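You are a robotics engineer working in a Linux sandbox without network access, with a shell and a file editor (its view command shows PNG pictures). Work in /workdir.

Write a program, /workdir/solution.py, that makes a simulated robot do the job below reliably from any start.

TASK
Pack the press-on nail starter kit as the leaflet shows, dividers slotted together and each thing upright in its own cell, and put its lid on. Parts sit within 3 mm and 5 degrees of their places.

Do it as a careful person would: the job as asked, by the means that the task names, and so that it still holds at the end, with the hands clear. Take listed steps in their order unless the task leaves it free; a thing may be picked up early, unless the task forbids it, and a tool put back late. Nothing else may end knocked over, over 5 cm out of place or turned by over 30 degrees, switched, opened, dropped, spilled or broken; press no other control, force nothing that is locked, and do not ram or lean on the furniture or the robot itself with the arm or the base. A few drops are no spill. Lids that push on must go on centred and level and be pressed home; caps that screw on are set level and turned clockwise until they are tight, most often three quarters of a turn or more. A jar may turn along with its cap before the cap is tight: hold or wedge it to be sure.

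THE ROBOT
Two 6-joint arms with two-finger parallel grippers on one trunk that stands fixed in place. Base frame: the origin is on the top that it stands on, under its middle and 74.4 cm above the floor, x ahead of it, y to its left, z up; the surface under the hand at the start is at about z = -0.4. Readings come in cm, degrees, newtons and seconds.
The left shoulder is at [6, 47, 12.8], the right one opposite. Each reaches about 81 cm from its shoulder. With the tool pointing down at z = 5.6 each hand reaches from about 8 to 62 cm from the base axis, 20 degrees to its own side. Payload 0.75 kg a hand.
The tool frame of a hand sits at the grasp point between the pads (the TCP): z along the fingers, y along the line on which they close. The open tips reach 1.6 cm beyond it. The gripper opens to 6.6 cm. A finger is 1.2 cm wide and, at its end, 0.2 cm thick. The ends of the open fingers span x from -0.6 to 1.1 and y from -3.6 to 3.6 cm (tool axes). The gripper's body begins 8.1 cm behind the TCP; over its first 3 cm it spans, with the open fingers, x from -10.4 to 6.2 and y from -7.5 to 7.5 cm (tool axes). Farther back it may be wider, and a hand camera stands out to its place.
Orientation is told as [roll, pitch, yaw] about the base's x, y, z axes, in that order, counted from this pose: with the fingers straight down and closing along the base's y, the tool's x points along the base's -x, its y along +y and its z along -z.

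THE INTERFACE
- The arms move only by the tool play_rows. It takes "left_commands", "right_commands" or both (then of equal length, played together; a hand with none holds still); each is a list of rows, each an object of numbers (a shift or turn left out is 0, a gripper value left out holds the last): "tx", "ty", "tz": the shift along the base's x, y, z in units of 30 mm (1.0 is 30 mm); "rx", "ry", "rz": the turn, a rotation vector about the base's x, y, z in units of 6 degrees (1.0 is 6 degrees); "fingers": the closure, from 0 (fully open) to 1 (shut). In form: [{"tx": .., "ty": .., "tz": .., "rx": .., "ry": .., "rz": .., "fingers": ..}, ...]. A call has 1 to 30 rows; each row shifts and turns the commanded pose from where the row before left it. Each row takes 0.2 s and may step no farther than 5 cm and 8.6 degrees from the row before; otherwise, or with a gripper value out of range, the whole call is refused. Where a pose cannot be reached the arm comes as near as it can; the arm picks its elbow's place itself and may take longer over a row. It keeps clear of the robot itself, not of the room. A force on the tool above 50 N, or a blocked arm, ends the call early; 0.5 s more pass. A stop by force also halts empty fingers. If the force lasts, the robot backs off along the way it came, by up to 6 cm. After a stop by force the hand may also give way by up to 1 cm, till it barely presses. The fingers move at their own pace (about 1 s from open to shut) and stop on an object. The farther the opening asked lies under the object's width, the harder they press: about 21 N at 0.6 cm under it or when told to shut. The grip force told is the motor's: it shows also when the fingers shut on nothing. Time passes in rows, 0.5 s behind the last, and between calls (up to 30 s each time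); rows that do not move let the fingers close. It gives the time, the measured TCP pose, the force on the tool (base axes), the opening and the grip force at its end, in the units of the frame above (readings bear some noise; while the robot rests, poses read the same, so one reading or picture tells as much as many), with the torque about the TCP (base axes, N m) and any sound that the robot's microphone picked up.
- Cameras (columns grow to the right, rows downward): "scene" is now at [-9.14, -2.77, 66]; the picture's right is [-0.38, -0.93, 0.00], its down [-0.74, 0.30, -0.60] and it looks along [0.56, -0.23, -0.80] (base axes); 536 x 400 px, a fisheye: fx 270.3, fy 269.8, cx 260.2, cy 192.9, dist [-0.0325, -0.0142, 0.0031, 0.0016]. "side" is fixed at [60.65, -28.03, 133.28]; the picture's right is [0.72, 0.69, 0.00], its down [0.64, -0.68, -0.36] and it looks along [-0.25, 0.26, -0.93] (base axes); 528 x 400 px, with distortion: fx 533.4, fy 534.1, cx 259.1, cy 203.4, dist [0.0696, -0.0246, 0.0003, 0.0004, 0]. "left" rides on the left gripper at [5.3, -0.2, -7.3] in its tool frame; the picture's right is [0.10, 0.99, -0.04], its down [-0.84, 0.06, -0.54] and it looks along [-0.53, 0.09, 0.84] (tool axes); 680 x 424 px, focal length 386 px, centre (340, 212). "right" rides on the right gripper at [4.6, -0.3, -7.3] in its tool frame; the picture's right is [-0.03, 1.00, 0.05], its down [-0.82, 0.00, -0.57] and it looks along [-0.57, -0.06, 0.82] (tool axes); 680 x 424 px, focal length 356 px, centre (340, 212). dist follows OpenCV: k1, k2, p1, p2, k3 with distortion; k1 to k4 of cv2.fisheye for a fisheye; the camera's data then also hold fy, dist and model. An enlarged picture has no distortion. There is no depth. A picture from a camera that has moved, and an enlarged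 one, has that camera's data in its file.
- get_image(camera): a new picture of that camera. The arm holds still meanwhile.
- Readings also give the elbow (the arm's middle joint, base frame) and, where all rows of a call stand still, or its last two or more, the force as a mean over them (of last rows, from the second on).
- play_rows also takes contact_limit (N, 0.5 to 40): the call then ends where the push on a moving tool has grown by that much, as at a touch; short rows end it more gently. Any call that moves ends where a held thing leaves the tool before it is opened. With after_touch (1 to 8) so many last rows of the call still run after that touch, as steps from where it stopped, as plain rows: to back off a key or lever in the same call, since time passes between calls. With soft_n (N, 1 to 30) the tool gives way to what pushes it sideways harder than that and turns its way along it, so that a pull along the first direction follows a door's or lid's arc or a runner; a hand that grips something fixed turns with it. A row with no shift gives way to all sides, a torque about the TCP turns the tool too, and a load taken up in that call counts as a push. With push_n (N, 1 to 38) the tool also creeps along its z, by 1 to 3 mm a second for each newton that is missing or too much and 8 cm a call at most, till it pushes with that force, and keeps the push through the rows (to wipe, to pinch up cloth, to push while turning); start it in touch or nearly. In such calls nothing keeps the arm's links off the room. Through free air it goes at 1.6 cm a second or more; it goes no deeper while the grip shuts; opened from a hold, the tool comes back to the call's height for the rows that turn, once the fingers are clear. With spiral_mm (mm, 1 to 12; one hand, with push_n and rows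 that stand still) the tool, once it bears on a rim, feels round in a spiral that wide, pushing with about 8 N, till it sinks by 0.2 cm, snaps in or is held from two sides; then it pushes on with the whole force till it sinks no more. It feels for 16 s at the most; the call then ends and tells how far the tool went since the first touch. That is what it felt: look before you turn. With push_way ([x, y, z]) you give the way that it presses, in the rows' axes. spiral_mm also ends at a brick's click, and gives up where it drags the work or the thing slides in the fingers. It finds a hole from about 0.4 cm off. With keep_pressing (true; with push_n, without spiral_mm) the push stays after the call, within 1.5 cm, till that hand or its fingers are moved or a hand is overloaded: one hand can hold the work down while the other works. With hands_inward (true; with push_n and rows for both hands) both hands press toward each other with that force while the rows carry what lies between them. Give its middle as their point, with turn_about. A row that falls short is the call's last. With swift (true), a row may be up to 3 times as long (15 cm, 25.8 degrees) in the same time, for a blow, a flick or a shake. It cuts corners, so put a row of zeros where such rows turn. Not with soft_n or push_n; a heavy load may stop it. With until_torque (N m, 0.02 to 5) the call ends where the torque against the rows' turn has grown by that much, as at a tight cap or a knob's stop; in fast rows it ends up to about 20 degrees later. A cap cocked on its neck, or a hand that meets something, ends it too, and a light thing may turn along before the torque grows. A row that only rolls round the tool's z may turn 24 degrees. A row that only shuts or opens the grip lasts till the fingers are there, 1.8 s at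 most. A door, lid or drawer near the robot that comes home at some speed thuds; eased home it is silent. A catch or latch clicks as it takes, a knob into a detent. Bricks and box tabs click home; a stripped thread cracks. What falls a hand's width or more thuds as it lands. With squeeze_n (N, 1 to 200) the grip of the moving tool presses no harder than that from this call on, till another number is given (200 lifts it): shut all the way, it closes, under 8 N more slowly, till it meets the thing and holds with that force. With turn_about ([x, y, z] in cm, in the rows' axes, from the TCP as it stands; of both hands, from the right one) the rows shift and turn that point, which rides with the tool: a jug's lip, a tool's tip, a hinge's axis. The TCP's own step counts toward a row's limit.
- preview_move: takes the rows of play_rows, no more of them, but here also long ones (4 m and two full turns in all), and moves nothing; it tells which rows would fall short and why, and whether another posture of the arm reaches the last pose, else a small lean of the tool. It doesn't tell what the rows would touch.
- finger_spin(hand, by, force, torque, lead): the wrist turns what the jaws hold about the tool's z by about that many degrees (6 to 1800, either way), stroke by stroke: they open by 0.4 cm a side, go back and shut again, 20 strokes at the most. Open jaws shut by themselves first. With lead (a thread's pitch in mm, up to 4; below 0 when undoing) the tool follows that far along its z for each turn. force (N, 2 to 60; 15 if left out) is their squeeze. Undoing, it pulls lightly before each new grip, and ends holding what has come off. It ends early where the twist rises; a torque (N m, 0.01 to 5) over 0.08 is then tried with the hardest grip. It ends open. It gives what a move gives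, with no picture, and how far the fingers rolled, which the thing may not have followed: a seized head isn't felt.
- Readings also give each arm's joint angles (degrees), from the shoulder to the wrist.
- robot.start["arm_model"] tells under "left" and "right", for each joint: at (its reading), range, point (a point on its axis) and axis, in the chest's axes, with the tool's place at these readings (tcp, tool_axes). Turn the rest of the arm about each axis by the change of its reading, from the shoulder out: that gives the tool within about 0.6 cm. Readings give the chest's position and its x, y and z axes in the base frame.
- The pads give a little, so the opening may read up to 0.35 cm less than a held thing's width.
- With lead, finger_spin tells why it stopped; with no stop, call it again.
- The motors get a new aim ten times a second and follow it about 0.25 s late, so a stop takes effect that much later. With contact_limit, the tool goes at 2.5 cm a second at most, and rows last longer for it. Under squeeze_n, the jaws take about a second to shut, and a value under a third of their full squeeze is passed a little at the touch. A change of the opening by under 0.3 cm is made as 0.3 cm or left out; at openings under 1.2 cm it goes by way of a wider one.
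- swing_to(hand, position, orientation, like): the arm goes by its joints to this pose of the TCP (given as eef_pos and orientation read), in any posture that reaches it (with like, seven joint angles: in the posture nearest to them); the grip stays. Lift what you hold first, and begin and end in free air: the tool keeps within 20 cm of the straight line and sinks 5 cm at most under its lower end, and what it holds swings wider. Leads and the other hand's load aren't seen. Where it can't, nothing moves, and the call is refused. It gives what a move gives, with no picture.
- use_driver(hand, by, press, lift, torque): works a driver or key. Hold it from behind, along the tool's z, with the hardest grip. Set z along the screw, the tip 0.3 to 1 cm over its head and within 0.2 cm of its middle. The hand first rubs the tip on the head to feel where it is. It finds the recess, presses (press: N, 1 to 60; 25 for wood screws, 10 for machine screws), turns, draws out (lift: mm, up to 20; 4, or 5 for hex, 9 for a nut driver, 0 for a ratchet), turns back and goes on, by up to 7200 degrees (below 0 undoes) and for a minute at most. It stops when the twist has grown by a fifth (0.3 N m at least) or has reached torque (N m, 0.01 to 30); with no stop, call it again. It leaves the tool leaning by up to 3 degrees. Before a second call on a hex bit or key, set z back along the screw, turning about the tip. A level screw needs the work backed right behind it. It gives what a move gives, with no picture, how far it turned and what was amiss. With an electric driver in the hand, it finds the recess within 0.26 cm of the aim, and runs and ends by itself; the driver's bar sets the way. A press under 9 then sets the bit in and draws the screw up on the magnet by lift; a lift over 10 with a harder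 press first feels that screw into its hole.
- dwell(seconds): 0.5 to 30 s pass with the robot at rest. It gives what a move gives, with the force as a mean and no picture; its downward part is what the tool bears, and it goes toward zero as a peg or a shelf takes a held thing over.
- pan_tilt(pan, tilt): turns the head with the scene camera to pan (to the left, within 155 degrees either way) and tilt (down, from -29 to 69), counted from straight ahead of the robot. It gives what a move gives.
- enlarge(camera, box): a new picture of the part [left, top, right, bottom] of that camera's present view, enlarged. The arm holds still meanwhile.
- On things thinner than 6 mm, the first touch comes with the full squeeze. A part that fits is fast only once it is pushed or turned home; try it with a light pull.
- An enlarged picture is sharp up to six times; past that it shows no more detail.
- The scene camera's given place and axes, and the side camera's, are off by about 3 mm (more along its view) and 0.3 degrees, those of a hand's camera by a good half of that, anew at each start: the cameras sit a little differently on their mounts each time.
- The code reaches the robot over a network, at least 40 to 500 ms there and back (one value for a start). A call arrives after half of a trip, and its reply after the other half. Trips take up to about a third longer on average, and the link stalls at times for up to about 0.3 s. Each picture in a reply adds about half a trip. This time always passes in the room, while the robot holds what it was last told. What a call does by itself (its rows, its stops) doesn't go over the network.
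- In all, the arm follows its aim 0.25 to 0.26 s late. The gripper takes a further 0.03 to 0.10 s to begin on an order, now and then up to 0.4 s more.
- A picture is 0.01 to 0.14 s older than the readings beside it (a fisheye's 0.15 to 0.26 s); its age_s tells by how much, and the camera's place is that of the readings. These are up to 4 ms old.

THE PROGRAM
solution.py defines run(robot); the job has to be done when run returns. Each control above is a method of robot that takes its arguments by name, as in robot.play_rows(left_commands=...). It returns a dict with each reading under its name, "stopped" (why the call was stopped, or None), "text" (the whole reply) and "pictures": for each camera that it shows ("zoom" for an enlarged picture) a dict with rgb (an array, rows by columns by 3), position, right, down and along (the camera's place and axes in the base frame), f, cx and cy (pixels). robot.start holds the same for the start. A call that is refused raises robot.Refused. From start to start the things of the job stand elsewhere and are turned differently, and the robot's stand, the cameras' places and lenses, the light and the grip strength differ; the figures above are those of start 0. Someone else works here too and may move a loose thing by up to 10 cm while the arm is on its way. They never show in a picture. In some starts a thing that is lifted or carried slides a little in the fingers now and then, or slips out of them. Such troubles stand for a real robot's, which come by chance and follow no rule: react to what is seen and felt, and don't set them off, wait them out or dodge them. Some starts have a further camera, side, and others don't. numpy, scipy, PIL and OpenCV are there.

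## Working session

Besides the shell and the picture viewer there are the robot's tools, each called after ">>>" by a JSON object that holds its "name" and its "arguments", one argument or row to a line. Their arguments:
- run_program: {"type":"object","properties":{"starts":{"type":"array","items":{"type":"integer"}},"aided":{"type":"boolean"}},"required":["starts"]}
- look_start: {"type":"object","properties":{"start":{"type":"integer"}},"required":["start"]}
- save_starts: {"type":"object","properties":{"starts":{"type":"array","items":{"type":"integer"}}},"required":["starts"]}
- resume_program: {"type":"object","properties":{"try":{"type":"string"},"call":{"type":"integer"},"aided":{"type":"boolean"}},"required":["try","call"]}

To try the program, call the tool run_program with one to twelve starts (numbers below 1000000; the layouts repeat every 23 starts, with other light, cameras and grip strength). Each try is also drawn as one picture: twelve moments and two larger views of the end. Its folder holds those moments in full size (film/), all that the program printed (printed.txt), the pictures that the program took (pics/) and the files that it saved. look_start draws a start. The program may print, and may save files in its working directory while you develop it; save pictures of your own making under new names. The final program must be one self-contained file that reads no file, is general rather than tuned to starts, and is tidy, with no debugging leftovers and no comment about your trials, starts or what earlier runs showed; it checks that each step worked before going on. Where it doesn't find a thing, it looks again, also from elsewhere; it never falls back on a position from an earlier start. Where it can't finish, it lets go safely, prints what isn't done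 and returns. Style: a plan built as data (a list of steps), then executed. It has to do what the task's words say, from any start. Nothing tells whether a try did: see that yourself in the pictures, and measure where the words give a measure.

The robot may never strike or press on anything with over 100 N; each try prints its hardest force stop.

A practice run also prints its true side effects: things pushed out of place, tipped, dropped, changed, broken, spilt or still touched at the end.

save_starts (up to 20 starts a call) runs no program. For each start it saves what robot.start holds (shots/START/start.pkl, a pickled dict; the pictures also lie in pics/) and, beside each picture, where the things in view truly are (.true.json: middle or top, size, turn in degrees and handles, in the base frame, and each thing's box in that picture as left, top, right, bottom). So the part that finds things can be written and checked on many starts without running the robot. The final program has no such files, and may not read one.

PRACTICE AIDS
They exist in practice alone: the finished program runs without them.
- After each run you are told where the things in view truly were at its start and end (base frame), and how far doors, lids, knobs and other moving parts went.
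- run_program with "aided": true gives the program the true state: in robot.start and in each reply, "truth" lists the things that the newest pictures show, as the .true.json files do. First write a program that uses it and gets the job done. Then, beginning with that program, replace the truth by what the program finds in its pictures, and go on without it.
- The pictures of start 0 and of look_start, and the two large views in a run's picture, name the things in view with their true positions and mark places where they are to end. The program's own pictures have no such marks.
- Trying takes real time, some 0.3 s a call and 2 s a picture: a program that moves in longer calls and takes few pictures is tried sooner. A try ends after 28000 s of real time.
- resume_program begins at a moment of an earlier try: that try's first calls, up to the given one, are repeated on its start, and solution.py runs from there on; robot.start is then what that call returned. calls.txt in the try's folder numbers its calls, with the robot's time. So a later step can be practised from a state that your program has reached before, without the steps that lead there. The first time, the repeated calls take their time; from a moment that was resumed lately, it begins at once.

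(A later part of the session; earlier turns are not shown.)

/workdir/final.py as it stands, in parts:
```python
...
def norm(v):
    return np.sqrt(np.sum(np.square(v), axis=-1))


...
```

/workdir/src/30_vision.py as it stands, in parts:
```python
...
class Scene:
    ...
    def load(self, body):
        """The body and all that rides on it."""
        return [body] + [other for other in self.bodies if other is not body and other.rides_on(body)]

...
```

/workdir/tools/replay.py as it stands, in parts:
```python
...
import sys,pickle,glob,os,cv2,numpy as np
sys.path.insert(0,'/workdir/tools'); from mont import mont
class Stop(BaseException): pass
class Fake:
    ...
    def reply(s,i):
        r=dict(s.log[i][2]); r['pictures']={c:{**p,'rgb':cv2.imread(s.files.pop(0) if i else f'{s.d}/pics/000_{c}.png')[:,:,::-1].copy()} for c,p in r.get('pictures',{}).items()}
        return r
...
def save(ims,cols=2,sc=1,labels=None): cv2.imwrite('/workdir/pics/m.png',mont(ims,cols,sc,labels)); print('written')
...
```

>>> {"name": "run_program", "arguments": {
  "starts": [0,1,4,5,6,8,9,10],
  "aided": true
}}

```text
start 0: the program ran to its end; ended at 786 s after 630 calls; force stops 0; side effects: none; picture: runs/016_start0/film.png
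truly, at the start (base frame, cm): starter kit box middle [34.3, 2.1, 2.7], turned -92.0 degrees; long divider middle [28.4, 27.1, 1.7], turned 65.0 degrees; short divider middle [31.6, 21.0, 1.7], turned -74.0 degrees; upper tier middle [20.2, -21.1, 1.6], turned 85.0 degrees; short divider middle [38.6, 30.9, 1.7], turned -104.0 degrees; short divider middle [35.9, 20.0, 1.7], turned 76.0 degrees; bow lid middle [32.5, -25.5, 2.0], turned 76.0 degrees; mini glue bottle middle [47.2, 14.2, 2.7], turned -104.0 degrees; mini oil bottle middle [45.1, 24.8, 2.7], turned -123.0 degrees; mini buffer block middle [39.6, 23.1, 2.7], turned -14.0 degrees; mini lotion bottle middle [51.5, 31.8, 2.7], turned -104.0 degrees; base coat bottle middle [39.4, 16.9, 2.7], turned -102.0 degrees; top coat bottle middle [60.9, 21.2, 2.2], turned -153.0 degrees; mini remover bottle middle [50.1, 25.9, 2.7], turned -104.0 degrees; glitter vial middle [48.7, 19.6, 2.7], turned -119.0 degrees; nail case middle [21.6, 11.1, 1.1], turned 74.0 degrees
truly, at the end (base frame, cm): starter kit box middle [34.6, 1.9, 2.7], turned -92.0 degrees; long divider middle [34.6, 1.9, 1.5], turned 88.0 degrees; short divider middle [34.8, 6.2, 1.5], turned 178.0 degrees; upper tier middle [34.6, 1.9, 6.8], turned 88.0 degrees; short divider middle [34.5, -2.5, 1.5], turned 178.0 degrees; short divider middle [34.7, 1.9, 1.5], turned -2.0 degrees; bow lid middle [34.7, 2.0, 8.4], turned 88.0 degrees; mini glue bottle middle [37.1, 8.3, 2.5], turned -150.0 degrees; mini oil bottle middle [36.9, 4.1, 2.5], turned -125.0 degrees; mini buffer block middle [36.6, -0.3, 2.5], turned -1.0 degrees; mini lotion bottle middle [36.6, -4.7, 2.5], turned -151.0 degrees; base coat bottle middle [32.8, 8.4, 2.5],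 turned -149.0 degrees; top coat bottle middle [32.5, 4.1, 2.5], turned -141.0 degrees; mini remover bottle middle [32.5, -0.1, 2.5], turned -106.0 degrees; glitter vial middle [32.3, -4.4, 2.5], turned -31.0 degrees; nail case middle [34.9, 6.1, 7.0], turned -93.0 degrees
wall 1028 cpu 84

start 1: the program ran to its end; ended at 1207 s after 762 calls; force stops 0; side effects: none; picture: runs/016_start1/film.png
truly, at the start (base frame, cm): starter kit box middle [31.8, -2.4, 3.0], turned -100.0 degrees; long divider middle [24.6, 22.5, 2.0], turned 84.0 degrees; short divider middle [27.9, 20.9, 2.0], turned -79.0 degrees; upper tier middle [31.3, -29.6, 1.9], turned 75.0 degrees; short divider middle [35.6, 28.4, 2.0], turned -105.0 degrees; short divider middle [31.5, 17.0, 2.0], turned 73.0 degrees; bow lid middle [18.8, -25.2, 2.3], turned 87.0 degrees; mini glue bottle middle [44.2, 11.0, 3.1], turned -105.0 degrees; mini oil bottle middle [61.5, 14.7, 2.5], turned -120.0 degrees; mini buffer block middle [46.8, 17.7, 3.1], turned 68.0 degrees; mini lotion bottle middle [48.9, 29.0, 3.1], turned -105.0 degrees; base coat bottle middle [37.6, 14.6, 3.1], turned -117.0 degrees; top coat bottle middle [42.5, 30.7, 3.1], turned -105.0 degrees; mini remover bottle middle [47.3, 23.0, 3.1], turned -105.0 degrees; glitter vial middle [37.8, 19.9, 3.1], turned 155.0 degrees; nail case middle [20.0, 6.3, 1.4], turned 74.0 degrees
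truly, at the end (base frame, cm): starter kit box middle [31.2, -3.1, 3.0], turned -100.0 degrees; long divider middle [31.2, -3.1, 1.8], turned 80.0 degrees; short divider middle [32.0, 1.3, 1.8], turned 170.0 degrees; upper tier middle [31.3, -3.1, 7.2], turned 80.0 degrees; short divider middle [31.2, -3.1, 1.8], turned 170.0 degrees; short divider middle [30.4, -7.5, 1.8], turned -11.0 degrees; bow lid middle [18.8, -25.2, 2.3], turned 87.0 degrees; mini glue bottle middle [34.7, 3.1, 2.9], turned -115.0 degrees; mini oil bottle middle [33.8, -1.3, 2.9], turned -86.0 degrees; mini buffer block middle [32.9, -5.7, 2.9], turned 80.0 degrees; mini lotion bottle middle [32.3, -10.0, 2.9], turned -160.0 degrees; base coat bottle middle [30.3, 3.9, 2.9], turned -126.0 degrees; top coat bottle middle [29.6, -0.5, 2.9], turned -115.0 degrees; mini remover bottle middle [28.8, -4.9, 2.9], turned -131.0 degrees; glitter vial middle [27.9, -9.2, 2.9], turned -139.0 degrees; nail case middle [32.1, 1.2, 7.4], turned -101.0 degrees
CRASH Trouble('the blue case is not in sight')
wall 1511 cpu 205

start 4: the program ran to its end; ended at 1071 s after 817 calls; force stops 0; side effects: none; picture: runs/016_start4/film.png
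truly, at the start (base frame, cm): starter kit box middle [38.6, -7.6, 2.2], turned -89.0 degrees; long divider middle [25.4, 18.1, 1.2], turned 96.0 degrees; short divider middle [31.1, 12.6, 1.2], turned 104.0 degrees; upper tier middle [49.2, -32.8, 1.2], turned 107.0 degrees; short divider middle [33.0, 24.2, 1.2], turned -84.0 degrees; short divider middle [34.1, 13.0, 1.2], turned 96.0 degrees; bow lid middle [36.3, -38.7, 1.5], turned 92.0 degrees; mini glue bottle middle [46.7, 11.3, 2.3], turned -84.0 degrees; mini oil bottle middle [38.3, 9.7, 2.3], turned -176.0 degrees; mini buffer block middle [38.2, 19.2, 2.3], turned 51.0 degrees; mini lotion bottle middle [44.9, 29.3, 2.3], turned -84.0 degrees; base coat bottle middle [58.0, 20.2, 1.7], turned -176.0 degrees; top coat bottle middle [38.5, 28.7, 2.3], turned -84.0 degrees; mini remover bottle middle [45.5, 23.3, 2.3], turned -84.0 degrees; glitter vial middle [47.1, 17.2, 2.3], turned 93.0 degrees; nail case middle [24.5, -13.4, 0.6], turned 74.0 degrees
truly, at the end (base frame, cm): starter kit box middle [39.0, -7.7, 2.2], turned -90.0 degrees; long divider middle [39.0, -7.6, 1.0], turned 90.0 degrees; short divider middle [39.0, -12.0, 1.0], turned -180.0 degrees; upper tier middle [39.0, -7.7, 6.3], turned 90.0 degrees; short divider middle [39.0, -7.6, 1.0], turned -180.0 degrees; short divider middle [39.0, -3.3, 1.0], turned -180.0 degrees; bow lid middle [39.0, -7.6, 7.9], turned 90.0 degrees; mini glue bottle middle [41.2, -1.1, 2.1], turned -69.0 degrees; mini oil bottle middle [41.1, -5.5, 2.1], turned 141.0 degrees; mini buffer block middle [41.1, -9.8, 2.1], turned 91.0 degrees; mini lotion bottle middle [41.3, -14.2, 2.1], turned -83.0 degrees; base coat bottle middle [36.9, -1.2,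 2.1], turned -98.0 degrees; top coat bottle middle [36.8, -5.5, 2.1], turned -9.0 degrees; mini remover bottle middle [36.8, -9.9, 2.1], turned -40.0 degrees; glitter vial middle [36.9, -14.1, 2.1], turned 141.0 degrees; nail case middle [39.1, -3.3, 6.5], turned -91.0 degrees
wall 1322 cpu 105

start 5: the program ran to its end; ended at 948 s after 675 calls; force stops 0; side effects: none; picture: runs/016_start5/film.png
truly, at the start (base frame, cm): starter kit box middle [28.4, -2.6, 2.5], turned -96.0 degrees; long divider middle [13.5, 17.8, 1.4], turned 92.0 degrees; short divider middle [18.8, 16.4, 1.4], turned 136.0 degrees; upper tier middle [38.2, -27.1, 1.3], turned 96.0 degrees; short divider middle [22.4, 27.4, 1.4], turned -85.0 degrees; short divider middle [23.5, 15.6, 1.4], turned 95.0 degrees; bow lid middle [25.1, -28.3, 1.7], turned -75.0 degrees; mini glue bottle middle [36.7, 13.7, 2.5], turned -85.0 degrees; mini oil bottle middle [28.9, 25.7, 2.5], turned -85.0 degrees; mini buffer block middle [36.1, 21.5, 2.5], turned 166.0 degrees; mini lotion bottle middle [44.1, 22.3, 1.9], turned -118.0 degrees; base coat bottle middle [28.9, 13.2, 2.5], turned -31.0 degrees; top coat bottle middle [28.3, 32.0, 2.5], turned -85.0 degrees; mini remover bottle middle [35.6, 26.3, 2.5], turned -85.0 degrees; glitter vial middle [27.5, 17.6, 2.5], turned -161.0 degrees; nail case middle [15.5, -9.0, 0.7], turned 102.0 degrees
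truly, at the end (base frame, cm): starter kit box middle [28.9, -2.4, 2.5], turned -97.0 degrees; long divider middle [28.9, -2.4, 1.2], turned 83.0 degrees; short divider middle [29.5, 2.1, 1.2], turned 173.0 degrees; upper tier middle [29.0, -2.3, 6.8], turned 83.0 degrees; short divider middle [28.9, -2.4, 1.2], turned 173.0 degrees; short divider middle [28.4, -7.0, 1.2], turned -7.0 degrees; bow lid middle [25.1, -28.3, 1.7], turned -75.0 degrees; mini glue bottle middle [32.1, 4.1, 2.3], turned -93.0 degrees; mini oil bottle middle [31.5, -0.4, 2.3], turned -90.0 degrees; mini buffer block middle [31.0, -4.9, 2.3], turned 83.0 degrees; mini lotion bottle middle [30.3, -9.5, 2.3], turned -170.0 degrees; base coat bottle middle [27.5, 4.6, 2.3], turned -46.0 degrees; top coat bottle middle [27.1, 0.1, 2.3], turned -91.0 degrees; mini remover bottle middle [26.4, -4.5, 2.3], turned -91.0 degrees; glitter vial middle [25.8, -9.0, 2.3], turned -106.0 degrees; nail case middle [26.2, 1.1, 9.2], turned -133.0 degrees
CRASH Trouble('the red case is not in sight')
wall 1238 cpu 205

start 6: the program ran to its end; ended at 859 s after 694 calls; force stops 0; side effects: none; picture: runs/016_start6/film.png
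truly, at the start (base frame, cm): starter kit box middle [32.6, -4.4, 2.2], turned -92.0 degrees; long divider middle [18.3, 21.2, 1.2], turned 90.0 degrees; short divider middle [22.8, 16.9, 1.2], turned 90.0 degrees; upper tier middle [35.3, -28.2, 1.2], turned 89.0 degrees; short divider middle [27.3, 28.3, 1.2], turned -90.0 degrees; short divider middle [27.2, 16.9, 1.2], turned 90.0 degrees; bow lid middle [22.8, -28.4, 1.6], turned 97.0 degrees; mini glue bottle middle [39.7, 13.9, 2.3], turned -90.0 degrees; mini oil bottle middle [34.0, 25.4, 2.3], turned -101.0 degrees; mini buffer block middle [32.1, 14.8, 2.3], turned 84.0 degrees; mini lotion bottle middle [39.8, 32.2, 2.3], turned -90.0 degrees; base coat bottle middle [33.5, 19.0, 2.3], turned 32.0 degrees; top coat bottle middle [33.3, 32.2, 2.3], turned -90.0 degrees; mini remover bottle middle [47.8, 24.6, 1.7], turned -155.0 degrees; glitter vial middle [40.0, 19.0, 2.3], turned 179.0 degrees; nail case middle [16.6, 3.4, 0.6], turned 85.0 degrees
truly, at the end (base frame, cm): starter kit box middle [33.4, -4.5, 2.2], turned -92.0 degrees; long divider middle [33.5, -4.5, 1.0], turned 88.0 degrees; short divider middle [33.6, -0.1, 1.0], turned -2.0 degrees; upper tier middle [33.4, -4.6, 6.4], turned 88.0 degrees; short divider middle [33.5, -4.6, 1.0], turned 178.0 degrees; short divider middle [33.3, -8.9, 1.0], turned -2.0 degrees; bow lid middle [33.5, -4.5, 8.0], turned 88.0 degrees; mini glue bottle middle [35.8, 1.9, 2.1], turned -92.0 degrees; mini oil bottle middle [35.8, -2.4, 2.1], turned -132.0 degrees; mini buffer block middle [35.4, -6.8, 2.1], turned 88.0 degrees; mini lotion bottle middle [35.4, -11.2, 2.1], turned 177.0 degrees; base coat bottle middle [31.6, 2.1, 2.1], turned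 30.0 degrees; top coat bottle middle [31.3, -2.3, 2.1], turned -86.0 degrees; mini remover bottle middle [31.1, -6.6, 2.1], turned -141.0 degrees; glitter vial middle [31.0, -11.0, 2.1], turned 65.0 degrees; nail case middle [33.7, -0.3, 6.6], turned -93.0 degrees
wall 1097 cpu 87

start 8: the program ran to its end; ended at 1086 s after 783 calls; force stops 0; side effects: none; picture: runs/016_start8/film.png
truly, at the start (base frame, cm): starter kit box middle [35.7, -9.5, 2.5], turned -107.0 degrees; long divider middle [21.5, 15.3, 1.4], turned 93.0 degrees; short divider middle [25.8, 10.0, 1.4], turned 67.0 degrees; upper tier middle [42.4, -37.0, 1.4], turned -70.0 degrees; short divider middle [30.2, 23.2, 1.4], turned -87.0 degrees; short divider middle [30.9, 11.5, 1.4], turned 93.0 degrees; bow lid middle [28.7, -37.5, 1.8], turned 96.0 degrees; mini glue bottle middle [43.8, 9.3, 2.6], turned -87.0 degrees; mini oil bottle middle [36.4, 21.3, 2.6], turned -87.0 degrees; mini buffer block middle [33.9, 15.9, 2.6], turned -41.0 degrees; mini lotion bottle middle [42.6, 27.9, 2.6], turned -87.0 degrees; base coat bottle middle [37.6, 11.3, 2.6], turned -63.0 degrees; top coat bottle middle [36.0, 27.5, 2.6], turned -87.0 degrees; mini remover bottle middle [56.0, 18.7, 2.0], turned -137.0 degrees; glitter vial middle [42.0, 20.8, 2.6], turned -138.0 degrees; nail case middle [20.5, -3.2, 0.9], turned -92.0 degrees
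truly, at the end (base frame, cm): starter kit box middle [36.0, -9.4, 2.5], turned -107.0 degrees; long divider middle [36.0, -9.4, 1.3], turned 73.0 degrees; short divider middle [34.7, -13.6, 1.3], turned -17.0 degrees; upper tier middle [36.0, -9.3, 6.7], turned -107.0 degrees; short divider middle [36.0, -9.4, 1.3], turned 163.0 degrees; short divider middle [37.3, -5.1, 1.3], turned -17.0 degrees; bow lid middle [36.0, -9.2, 8.4], turned -107.0 degrees; mini glue bottle middle [40.0, -3.6, 2.4], turned -87.0 degrees; mini oil bottle middle [38.7, -7.8, 2.4], turned -147.0 degrees; mini buffer block middle [37.4, -12.2, 2.4], turned -17.0 degrees; mini lotion bottle middle [36.3, -16.4, 2.4], turned -102.0 degrees; base coat bottle middle [35.8, -2.3, 2.4], turned 11.0 degrees; top coat bottle middle [34.6, -6.6, 2.4], turned -118.0 degrees; mini remover bottle middle [33.3, -10.9, 2.4], turned -138.0 degrees; glitter vial middle [32.0, -15.1, 2.4], turned -108.0 degrees; nail case middle [37.3, -5.0, 6.9], turned -107.0 degrees
wall 1325 cpu 113

start 9: the program ran to its end; ended at 771 s after 590 calls; force stops 0; side effects: none; picture: runs/016_start9/film.png
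truly, at the start (base frame, cm): starter kit box middle [29.6, -2.6, 2.4], turned -106.0 degrees; long divider middle [21.3, 25.4, 1.4], turned 77.0 degrees; short divider middle [24.7, 20.3, 1.4], turned 77.0 degrees; upper tier middle [26.3, -27.3, 1.4], turned -95.0 degrees; short divider middle [31.5, 30.4, 1.4], turned -103.0 degrees; short divider middle [29.0, 19.3, 1.4], turned 77.0 degrees; bow lid middle [13.7, -24.9, 1.7], turned 84.0 degrees; mini glue bottle middle [40.4, 13.8, 2.5], turned -103.0 degrees; mini oil bottle middle [35.3, 26.4, 2.5], turned -94.0 degrees; mini buffer block middle [34.3, 14.1, 2.5], turned 95.0 degrees; mini lotion bottle middle [44.4, 31.4, 2.5], turned -103.0 degrees; base coat bottle middle [37.5, 20.2, 2.5], turned 107.0 degrees; top coat bottle middle [38.1, 32.8, 2.5], turned -103.0 degrees; mini remover bottle middle [43.1, 25.5, 2.5], turned -103.0 degrees; glitter vial middle [49.8, 21.2, 1.9], turned -106.0 degrees; nail case middle [13.7, 6.5, 0.8], turned -102.0 degrees
truly, at the end (base frame, cm): starter kit box middle [30.2, -2.9, 2.4], turned -107.0 degrees; long divider middle [30.2, -3.0, 1.2], turned 73.0 degrees; short divider middle [31.5, 1.1, 1.2], turned -17.0 degrees; upper tier middle [30.2, -2.9, 6.5], turned -107.0 degrees; short divider middle [30.2, -2.9, 1.2], turned 163.0 degrees; short divider middle [28.9, -7.1, 1.2], turned -17.0 degrees; bow lid middle [30.3, -2.9, 8.1], turned -107.0 degrees; mini glue bottle middle [34.3, 2.6, 2.3], turned -119.0 degrees; mini oil bottle middle [32.9, -1.6, 2.3], turned -109.0 degrees; mini buffer block middle [31.6, -5.7, 2.3], turned 73.0 degrees; mini lotion bottle middle [30.4, -10.0, 2.3], turned -178.0 degrees; base coat bottle middle [30.2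, 3.9, 2.3], turned 90.0 degrees; top coat bottle middle [28.9, -0.3, 2.3], turned -104.0 degrees; mini remover bottle middle [27.5, -4.4, 2.3], turned -119.0 degrees; glitter vial middle [26.2, -8.5, 2.3], turned 133.0 degrees; nail case middle [31.6, 1.1, 6.7], turned -107.0 degrees
wall 991 cpu 81

start 10: the program ran to its end; ended at 834 s after 594 calls; force stops 0; side effects: none; picture: runs/016_start10/film.png
truly, at the start (base frame, cm): starter kit box middle [32.8, 3.3, 2.5], turned -85.0 degrees; long divider middle [20.5, 27.0, 1.4], turned 90.0 degrees; short divider middle [25.0, 22.7, 1.4], turned 89.0 degrees; upper tier middle [25.8, -21.0, 1.4], turned -92.0 degrees; short divider middle [29.5, 34.2, 1.4], turned -90.0 degrees; short divider middle [30.9, 22.9, 1.4], turned 94.0 degrees; bow lid middle [39.4, -20.6, 1.8], turned -88.0 degrees; mini glue bottle middle [42.1, 19.7, 2.5], turned -90.0 degrees; mini oil bottle middle [35.5, 32.0, 2.5], turned -90.0 degrees; mini buffer block middle [34.4, 20.1, 2.5], turned -35.0 degrees; mini lotion bottle middle [42.1, 38.2, 2.5], turned -90.0 degrees; base coat bottle middle [40.3, 26.1, 2.5], turned -27.0 degrees; top coat bottle middle [35.5, 38.2, 2.5], turned -90.0 degrees; mini remover bottle middle [35.7, 26.5, 2.5], turned -28.0 degrees; glitter vial middle [51.9, 27.6, 1.9], turned -105.0 degrees; nail case middle [17.9, -2.2, 0.8], turned 90.0 degrees
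truly, at the end (base frame, cm): starter kit box middle [33.9, 3.1, 2.5], turned -85.0 degrees; long divider middle [33.9, 3.1, 1.2], turned -85.0 degrees; short divider middle [34.0, 3.0, 1.2], turned 5.0 degrees; upper tier middle [34.0, 3.1, 6.6], turned -85.0 degrees; short divider middle [33.6, 7.4, 1.2], turned -175.0 degrees; short divider middle [34.3, -1.3, 1.2], turned 5.0 degrees; bow lid middle [33.9, 3.1, 8.3], turned -85.0 degrees; mini glue bottle middle [35.6, 9.9, 2.3], turned -85.0 degrees; mini oil bottle middle [36.0, 5.4, 2.3], turned -86.0 degrees; mini buffer block middle [36.4, 1.1, 2.3], turned 5.0 degrees; mini lotion bottle middle [36.7, -3.2, 2.3], turned -145.0 degrees; base coat bottle middle [31.3, 9.5, 2.3], turned -68.0 degrees; top coat bottle middle [31.7, 5.1, 2.3], turned -86.0 degrees; mini remover bottle middle [32.0, 0.7, 2.3], turned -8.0 degrees; glitter vial middle [32.3, -3.6, 2.3], turned -113.0 degrees; nail case middle [33.7, 7.4, 6.8], turned -85.0 degrees
wall 1040 cpu 80
```

```bash
cd /workdir && python3 tools/brief.py runs/016_start*  | cut -c1-900
```

```text
== runs/016_start0
44 lon L0 | 83 sho1 L0 | 117 sho2 L12 | 150 sho3 L0 | 192 glu L0 | 224 oil L0 | 252 buf L12 | 281 lot L24 | 319 bas L12 | 347 top L24 | 380 rem L12 | 
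411 gli L24 <440 SLIDE 36>47/99 no> =[2 1 0|0 0 0]T[3 1 0|0]
 | 440 gli R0 | 482 upp R12 | 
519 red L0 !545[0 0 1|0 2 0]T[3 2 0|0] =[1 1 0|0 0 -1]T[3 2 0|0]
 | 551 blu R0 | 594 lid R12
== runs/016_start1
44 lon L0 =[0 1 8|0 -2 1]T[0 0 10|4] | 
75 lon R0 !115[0 0 -4|2 0 0]T[0 2 9|11] 115box(1,-6) =[0 0 -4|2 0 0]T[0 2 9|11]
115 lon L0 120box(1,-5) <161 missing [] moved [('short divider 3', [28.0, 20.8, 1.6], 1.0)] lon[0 0 0|0 0 0]p0>
 | 161 sho1 L0 | 196 sho2 L12 =[1 -1 3|-2 0 0]T[1 0 1|0] | 
231 sho2 R0 !252[-2 0 41|0 0 1]T[1 0 38|3] !257[-1 2 26|1 -1 -1]T[1 0 23|0] !263[-3 0 12|0 0 0]T[1 0 11|1] 263box(-1,3)
 | 269 sho3 L0 | 321 glu L12 | 354 oil L34 | 385 buf L24 | 416 lot L24 | 456 bas L0 | 486 top L12 =[0 2 0|0 0 0]T[1 1 1|0] | 515 rem L12 =[0 2 0|0 0 0]T[0 2 1|0] | 547 gli L24 | 586 upp R0 | 
625 red L0 !642[-3 -1 41|0 0 1]T[-3 2 40|2] =[0 1 0|0 0 -1]T[1 2 0|0]
660 blu R0 <676 SLIDE 309>461/822 [0 0 -5|0 0 0]> <687 STOPPED stopped in row 3 (right hand): the held thing left the tool; the commanded pose is now the measured one> <687 TROUBLE the right arm stopped: stopped in row 3 (right hand): the held thing left the tool; the commanded pose is now the measured one> <708 missing ['blue case'] moved [('blue case', [27.7, -38.8, 2.3], -0.0)] red[1 1 0|0 0 -1]p0 blu[321 24 -39|67 -73 -72]p2> =[-1 0 5|1 -2 0]
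708 blu <708 TROUBLE the blue case is not in sight> <726 missing ['blue case'] moved [('blue case', [24.6, -35.6, 2.3], -0.0)] red[1 1 0|0 0 -1]p0 blu[295 -11 -39|67 -73 -72]p2>
726 blu <726 TROUBLE the blue case is not in sight> <744 missing ['blue case'] moved [('blue case', [24.1, -38.4, 2.3], -0.0)] red[1 1 0|0 -1 -1]p0 blu[323 -11 -39|-72 -66 66]p2>
744 blu <744 TROUBLE the blue case is not in sight> <762 missing ['blue case'] moved [('blue case', [24.6, -35.6, 2.3], -0.0)] red[1 1 0|0 -1 -1]p0 blu[277 -10 -39|-67 72 -73]p2>
762 blu <762 TROUBLE the blue case is not in sight> <762 CRASH>

== runs/016_start10
44 lon L0 | 85 sho1 L0 104box(0,3) | 118 sho2 L12 | 153 sho3 L0 | 197 glu L0 =[0 0 0|0 0 0]T[1 2 0|0] | 225 oil L0 | 254 buf L12 | 284 lot L24 | 322 bas L12 =[0 2 0|0 0 0]T[-1 3 0|0] | 350 top L0 =[0 2 0|0 0 0]T[-1 2 0|0] | 381 rem L0 =[0 1 0|0 0 0]T[-1 2 0|0] | 413 gli L24 | 450 upp R12 | 484 red L0 =[1 1 0|0 1 0]T[1 2 0|0] | 516 blu L12 | 559 lid R12
== runs/016_start4
44 lon L24 | 85 sho1 L24 c8 124box(-1,-4) =[0 43 0|0 0 0]T[0 44 0|0] | 124 sho1 R0 | 158 sho2 L24 c8 =[0 87 0|0 0 0]T[1 86 0|0] | 194 sho2 R0 | 231 sho3 L24 c6 | 276 glu L12 | 310 oil L24 | 341 buf L0 | 365 buf R0 | 396 lot L0 | 421 lot R0 | 
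459 bas L24 c6 !476[1 -2 72|-3 0 0]T[1 1 73|0] !480[-1 0 51|0 0 0]T[0 3 48|2] !484[0 -1 4|0 0 0]T[0 2 1|2] =[0 3 0|0 0 0]T[0 4 1|0]
 | 500 bas R12 =[0 1 0|0 0 0]T[1 2 1|0] | 533 top L24 | 566 rem L34 c6 | 598 gli L0 | 623 gli R12 =[0 1 0|0 0 0]T[0 2 1|0] | 664 upp R0 | 702 red R0 | 732 blu R0 | 772 lid R0 <786 SLIDE 151>351/532 [0 0 -5|0 0 0]>
== runs/016_start5
44 lon L12 | 85 sho1 L0 | 120 sho2 L12 | 155 sho3 L0 | 197 glu L0 | 225 oil L12 | 254 buf L24 | 285 lot L24 | 
324 bas L12 <333 STOPPED stopped in row 10 (left hand): the held thing left the tool; the commanded pose is now the measured one> <333 TROUBLE the left arm stopped: stopped in row 10 (left hand): the held thing left the tool; the commanded pose is now the measured one> <346 missing [] moved [('base coat', [29.0, 13.3, 2.8], 1.0)] bas[-89 3 2|0 0 0]p63>
 | 346 bas L12 | 374 top L0 =[0 2 0|0 0 0]T[0 2 0|0] | 402 rem L12 | 430 gli L24 | 470 bas L12 <473 SLIDE 11>16/68 no> | 512 bas L12 | 549 upp R0 | 
587 red R0 <601 STOPPED stopped in row 1 (right hand): the held thing left the tool; the commanded pose is now the measured one> <601 TROUBLE the right arm stopped: stopped in row 1 (right hand): the held thing left the tool; the commanded pose is now the measured one> <621 missing ['red case'] moved [('red case', [51.4, 26.7, 2.4], 0.0)] red[-260 188 -41|74 -61 -60]p1>
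621 red <621 TROUBLE the red case is not in sight> <639 missing ['red case'] moved [('red case', [51.5, 26.1, 2.4], -0.0)] red[-254 190 -41|-63 -78 78]p1>
639 red <639 TROUBLE the red case is not in sight> <657 missing ['red case'] moved [('red case', [51.7, 24.0, 2.4], 0.0)] red[-234 194 -41|74 -61 -61]p1>
657 red <657 TROUBLE the red case is not in sight> <675 missing ['red case'] moved [('red case', [51.5, 26.2, 2.4], -0.0)] red[-255 189 -41|-64 -78 78]p0>
675 red <675 TROUBLE the red case is not in sight> <675 CRASH>

== runs/016_start6
44 lon L12 | 89 sho1 L24 | 125 sho2 L0 =[0 87 0|0 0 0]T[0 87 0|0] | 158 sho2 R0 !188[-2 0 7|0 0 0]T[1 0 6|1] | 194 sho3 L0 | 241 glu L12 | 270 oil L12 | 300 buf L34 c6 | 336 lot L34 | 375 bas L0 =[0 1 0|0 0 0]T[-1 2 0|0] | 403 top L12 | 434 rem L24 | 
468 gli L34 <503 SLIDE 33>40/91 no> =[0 3 0|0 0 0]T[-1 3 0|0]
 | 503 gli R12 | 541 upp R0 | 577 red R0 =[0 1 0|0 0 -1]T[1 2 1|0] | 608 blu R0 | 657 lid R0
== runs/016_start8
44 lon R24 | 87 sho1 L24 c6 124box(-1,-6) =[0 44 0|0 0 0]T[-1 44 1|0] | 124 sho1 R0 | 159 sho2 R12 | 
192 sho3 L12 !219[-2 0 19|0 2 1]T[1 0 19|2] !222[-2 0 23|0 1 1]T[1 0 23|1]
 | 241 glu L34 | 273 oil L24 | 302 buf L0 | 328 buf R0 | 
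360 lot L0 <369 TROUBLE the fingers did not get the lotion> <382 missing [] moved [('lotion', [40.3, 25.2, 2.7], 1.0)] glu[1 0 0|0 0 0]p0 oil[-1 -1 0|0 0 0]p0 buf[1 -1 0|0 0 0]p0 lot[-410 -74 2|0 0 0]p51>
 | 382 lot L0 | 406 lot R0 | 447 bas L12 | 478 top L24 =[0 1 0|0 0 0]T[-1 2 1|0] | 
509 rem L24 c5 <533 TROUBLE the remover is not where it was>
 | 544 rem R0 =[0 2 0|0 0 0]T[0 2 1|0] | 577 gli L0 | 602 gli R12 | 640 upp R0 | 675 red R0 | 704 blu R0 | 746 lid R0 =[-1 0 0|-1 0 0]T[-2 -1 1|0]
== runs/016_start9
44 lon L0 | 84 sho1 L0 | 117 sho2 L24 | 151 sho3 L0 | 196 glu L0 | 224 oil L12 | 252 buf L24 | 281 lot L24 =[2 1 0|0 0 0]T[1 1 1|0] | 321 bas L0 =[0 2 0|0 0 0]T[0 2 1|0] | 351 top L0 | 379 rem L12 | 408 gli L24 | 446 upp R0 | 482 red L0 =[1 1 0|0 0 0]T[0 2 0|0] | 513 blu R0 | 553 lid R0
```

```bash
cd /workdir && cat > tools/calls.py <<'EOF'
import pickle,sys,numpy as np
L=pickle.load(open(sys.argv[1]+'/log.pkl','rb')); name=sys.argv[2]
for i in range(int(sys.argv[3]),int(sys.argv[4])+1):
    n,k,r=L[i]
    if n=='play_rows':
        h='left' if 'left_commands' in k else 'right'; p=np.array(r[h+'_eef_pos'])
        t=min([t for t in r['truth'] if name in t['name']],key=lambda t:np.linalg.norm(t['centre']-p))
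        print(i,len(k[h+'_commands']),r['clock'],p.round(1).tolist(),'w',r[h+'_gripper_width'],'F',r[h+'_grasp_force'],'rel',(t['centre']-p).round(1).tolist(),int(t['yaw']),t['tilt'])
EOF
python3 tools/calls.py runs/016_start5 case 594 602; python3 tools/calls.py runs/016_start5 base 331 334; awk '$1>=595 && $1<=602' runs/016_start5/trace.txt | cut -c1-130; awk '$1>=668 && $1<=686' runs/016_start1/trace.txt | cut -c1-130;  awk '$1>=44 && $1<=125' runs/016_start1/trace.txt | cut -c1-130
```

```text
594 4 717.0 [15.2, -8.3, 2.8] w 5.85 F 0.1 rel [0.3, -0.7, -2.1] 102 0
595 1 718.9 [15.2, -8.3, 2.7] w 5.1 F 5.6 rel [0.4, -0.7, -2.0] 102 0
596 1 720.3 [15.2, -8.3, 2.7] w 5.04 F 28.3 rel [0.4, -0.7, -2.0] 102 0
597 9 722.7 [15.3, -8.2, 6.8] w 5.04 F 28.0 rel [0.3, -0.7, -1.9] 102 0
600 30 731.2 [26.1, 2.0, 13.2] w 5.04 F 28.4 rel [0.2, -0.8, -2.0] -132 1
601 10 732.5 [26.4, 2.1, 13.2] w 0.0 F 17.0 rel [-0.2, -1.0, -4.0] -133 0
331 1 418.1 [29.0, 12.6, 5.6] w 1.42 F 6.1 rel [-0.1, 0.7, -3.1] -32 0
332 1 419.4 [29.0, 12.6, 5.6] w 1.35 F 29.8 rel [-0.2, 0.6, -3.1] -32 0
333 10 422.5 [28.9, 12.7, 9.7] w 0.0 F 23.1 rel [-0.2, 0.6, -7.2] -27 0
596   grip 5.04
599  look  red[-1 1 1|0 1 1] 53/59 
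601 STOPPED stopped in row 1 (right hand): the held thing left the tool; the commanded pose is now the measured one
601 TROUBLE the right arm stopped: stopped in row 1 (right hand): the held thing left the tool; the commanded pose is now the meas
669   grip 4.92
672  look  blu[0 -1 0|0 1 -1] 49/52 
676   SLIDE 309>461/822 [0 0 -5|0 0 0]
676  look  box -/77 p59 upp 70/82 blu[0 0 4|-1 2 0] 51/41 rel[0 -1 32|1 2 1]
680  look  box -/78 p62 upp 66/84 blu 52/60 rel[2 0 15|1 0 0]
686  look  box -/78 p58 upp 71/78 blu[0 0 0|0 -2 0] 50/58 rel[-1 0 5|1 -2 0]
44  look  box 61/71 p64 
44 STEP long divider
44 pick left 0.35 tilt 0 (25 26 yaw 84 bend 119) (33 1 yaw 80 bend 51)
47  look [-1 1 0|0 0 0] lon 63/82 p71 
53   grip 0.23
56  look  lon 54/70 
59  look  box 58/73 p65 lon 61/71 rel[-2 1 72|0 0 14]T[-2 1 72|0]
65  look  box 51/78 p68 lon 68/41 rel[0 1 47|0 0 1]T[-1 1 47|0]
69  look  box 50/69 p59 lon 62/62 rel[1 1 25|0 0 0]T[0 1 25|0]
70   letgo
75  look  box[2 1 0|0 0 0] 64/67 p54 lon[0 -1 8|0 2 1] 68/77 rel[0 1 8|0 -2 1]T[0 0 10|4]
75 STEP long divider
75 pick right 0.45 tilt 0 (32 -4 yaw 81 bend 57) (32 -4 yaw 80 bend 61)
80  look  box 62/75 p62 lon[-1 1 2|-1 1 -1] 70/68 rel[1 0 10|1 -4 0]T[0 0 10|4]
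85   grip 0.23
88  look  lon 69/71 
91  look  box 55/78 p69 lon[1 0 0|0 -1 0] 84/57 rel[0 0 68|-1 1 14]T[1 0 68|1]
96  look  box 46/78 p65 lon 73/53 rel[1 1 41|0 -1 0]T[0 1 41|1]
101  look  box 47/76 p61 lon[1 0 -1|0 -4 0] 73/59 rel[-1 1 29|0 4 0]T[0 1 29|4]
104  look  box 43/77 p64 lon 76/49 rel[0 1 40|0 0 0]T[0 1 40|0]
109  look  box 51/73 p59 lon 81/63 rel[0 0 22|0 0 0]T[0 0 22|0]
110   letgo
115  look  box[1 -6 4|1 0 0] 21/44 p31 lon[0 0 -4|-2 0 0] 45/59 rel[0 0 -4|2 0 0]T[0 2 9|11]
115 STEP long divider
115 pick left 0.36 tilt 0 (32 0 yaw 80 bend 55) (32 0 yaw 80 bend 52)
120  look  box[1 -5 -5|-1 0 -1] 63/73 p57 lon[0 0 3|2 0 0] 72/85 rel[0 1 0|0 0 0]T[0 0 1|0]
```

```bash
cd /workdir && python3 tools/calls.py runs/016_start1 long 66 73; python3 tools/calls.py runs/016_start1 long 105 118;  python3 tools/calls.py runs/016_start1 box 110 118; python3 - <<'EOF'
import sys,cv2,pickle; sys.path.insert(0,'/workdir/tools')
from replay import *
F=Fake('runs/016_start1',None); ims=[]
for i in range(1,116):
    r=F.reply(i)
    if i in (74,75,114,115): ims.append(list(r['pictures'].values())[0]['rgb'][:,:,::-1].copy())
    if i in (70,110,111,112): print(i,r['left_wrist_force'])
save(ims,2,.7)
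EOF
```

```text
66 2 119.0 [32.8, 1.5, 6.6] w 0.23 F 4.4 rel [-0.9, -3.9, -1.1] 80 0
67 4 120.5 [32.8, 1.4, 5.3] w 0.23 F 4.8 rel [-0.9, -3.8, -1.1] 80 0
70 7 124.1 [32.8, 1.3, 3.3] w 0.16 F 33.1 rel [-0.9, -3.9, -0.5] 80 4
71 1 125.3 [32.7, 1.4, 2.7] w 1.24 F 0.0 rel [-0.8, -4.0, -0.0] 80 4
72 14 128.9 [30.1, 2.1, 8.4] w 1.24 F 0.1 rel [1.8, -4.7, -5.7] 80 4
73 1 130.9 [30.1, 2.2, 8.4] w 6.6 F 0.0 rel [1.8, -4.8, -5.7] 80 4
105 1 174.8 [32.3, -4.6, 6.0] w 0.23 F 4.2 rel [-0.5, 1.9, -0.7] 80 0
106 1 175.9 [32.2, -4.6, 5.9] w 0.23 F 4.7 rel [-0.4, 1.8, -0.7] 80 0
107 3 177.3 [32.2, -4.5, 4.6] w 0.23 F 4.9 rel [-0.5, 1.8, -0.7] 80 0
110 7 180.4 [32.2, -4.5, 2.3] w 0.23 F 5.1 rel [-0.5, 1.8, -0.5] 80 0
111 1 181.5 [32.2, -4.7, 1.9] w 1.33 F 0.0 rel [-0.5, 2.0, -0.1] 80 0
112 14 185.1 [29.9, -3.6, 7.5] w 1.33 F 0.1 rel [1.8, 0.9, -5.7] 80 0
113 1 186.8 [29.9, -3.7, 7.5] w 6.6 F 0.0 rel [0.9, 1.1, -4.9] 79 11
116 19 192.8 [25.8, -45.3, 28.3] w 6.6 F 0.0 rel [4.7, 42.6, -26.5] 78 0
117 30 199.6 [32.9, 3.3, 11.4] w 6.6 F 0.1 rel [-2.4, -6.0, -9.6] 78 0
118 4 201.1 [31.7, 1.3, 8.7] w 6.6 F 0.0 rel [-1.2, -4.0, -6.9] 78 0
110 7 180.4 [32.2, -4.5, 2.3] w 0.23 F 5.1 rel [-0.5, 1.8, 0.7] -100 0
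111 1 181.5 [32.2, -4.7, 1.9] w 1.33 F 0.0 rel [-0.5, 2.0, 1.1] -100 0
112 14 185.1 [29.9, -3.6, 7.5] w 1.33 F 0.1 rel [1.8, 0.9, -4.5] -100 0
113 1 186.8 [29.9, -3.7, 7.5] w 6.6 F 0.0 rel [0.7, 1.1, -3.7] -101 10
116 19 192.8 [25.8, -45.3, 28.3] w 6.6 F 0.0 rel [4.7, 42.6, -25.3] -102 0
117 30 199.6 [32.9, 3.3, 11.4] w 6.6 F 0.1 rel [-2.4, -6.0, -8.4] -102 0
118 4 201.1 [31.7, 1.3, 8.7] w 6.6 F 0.0 rel [-1.2, -4.0, -5.7] -102 0
70 [0.6, -1.9, 12.3]
110 [2.1, -1.0, 0.5]
111 [1.8, -1.0, 1.5]
112 [1.7, -1.2, 0.8]
written
```

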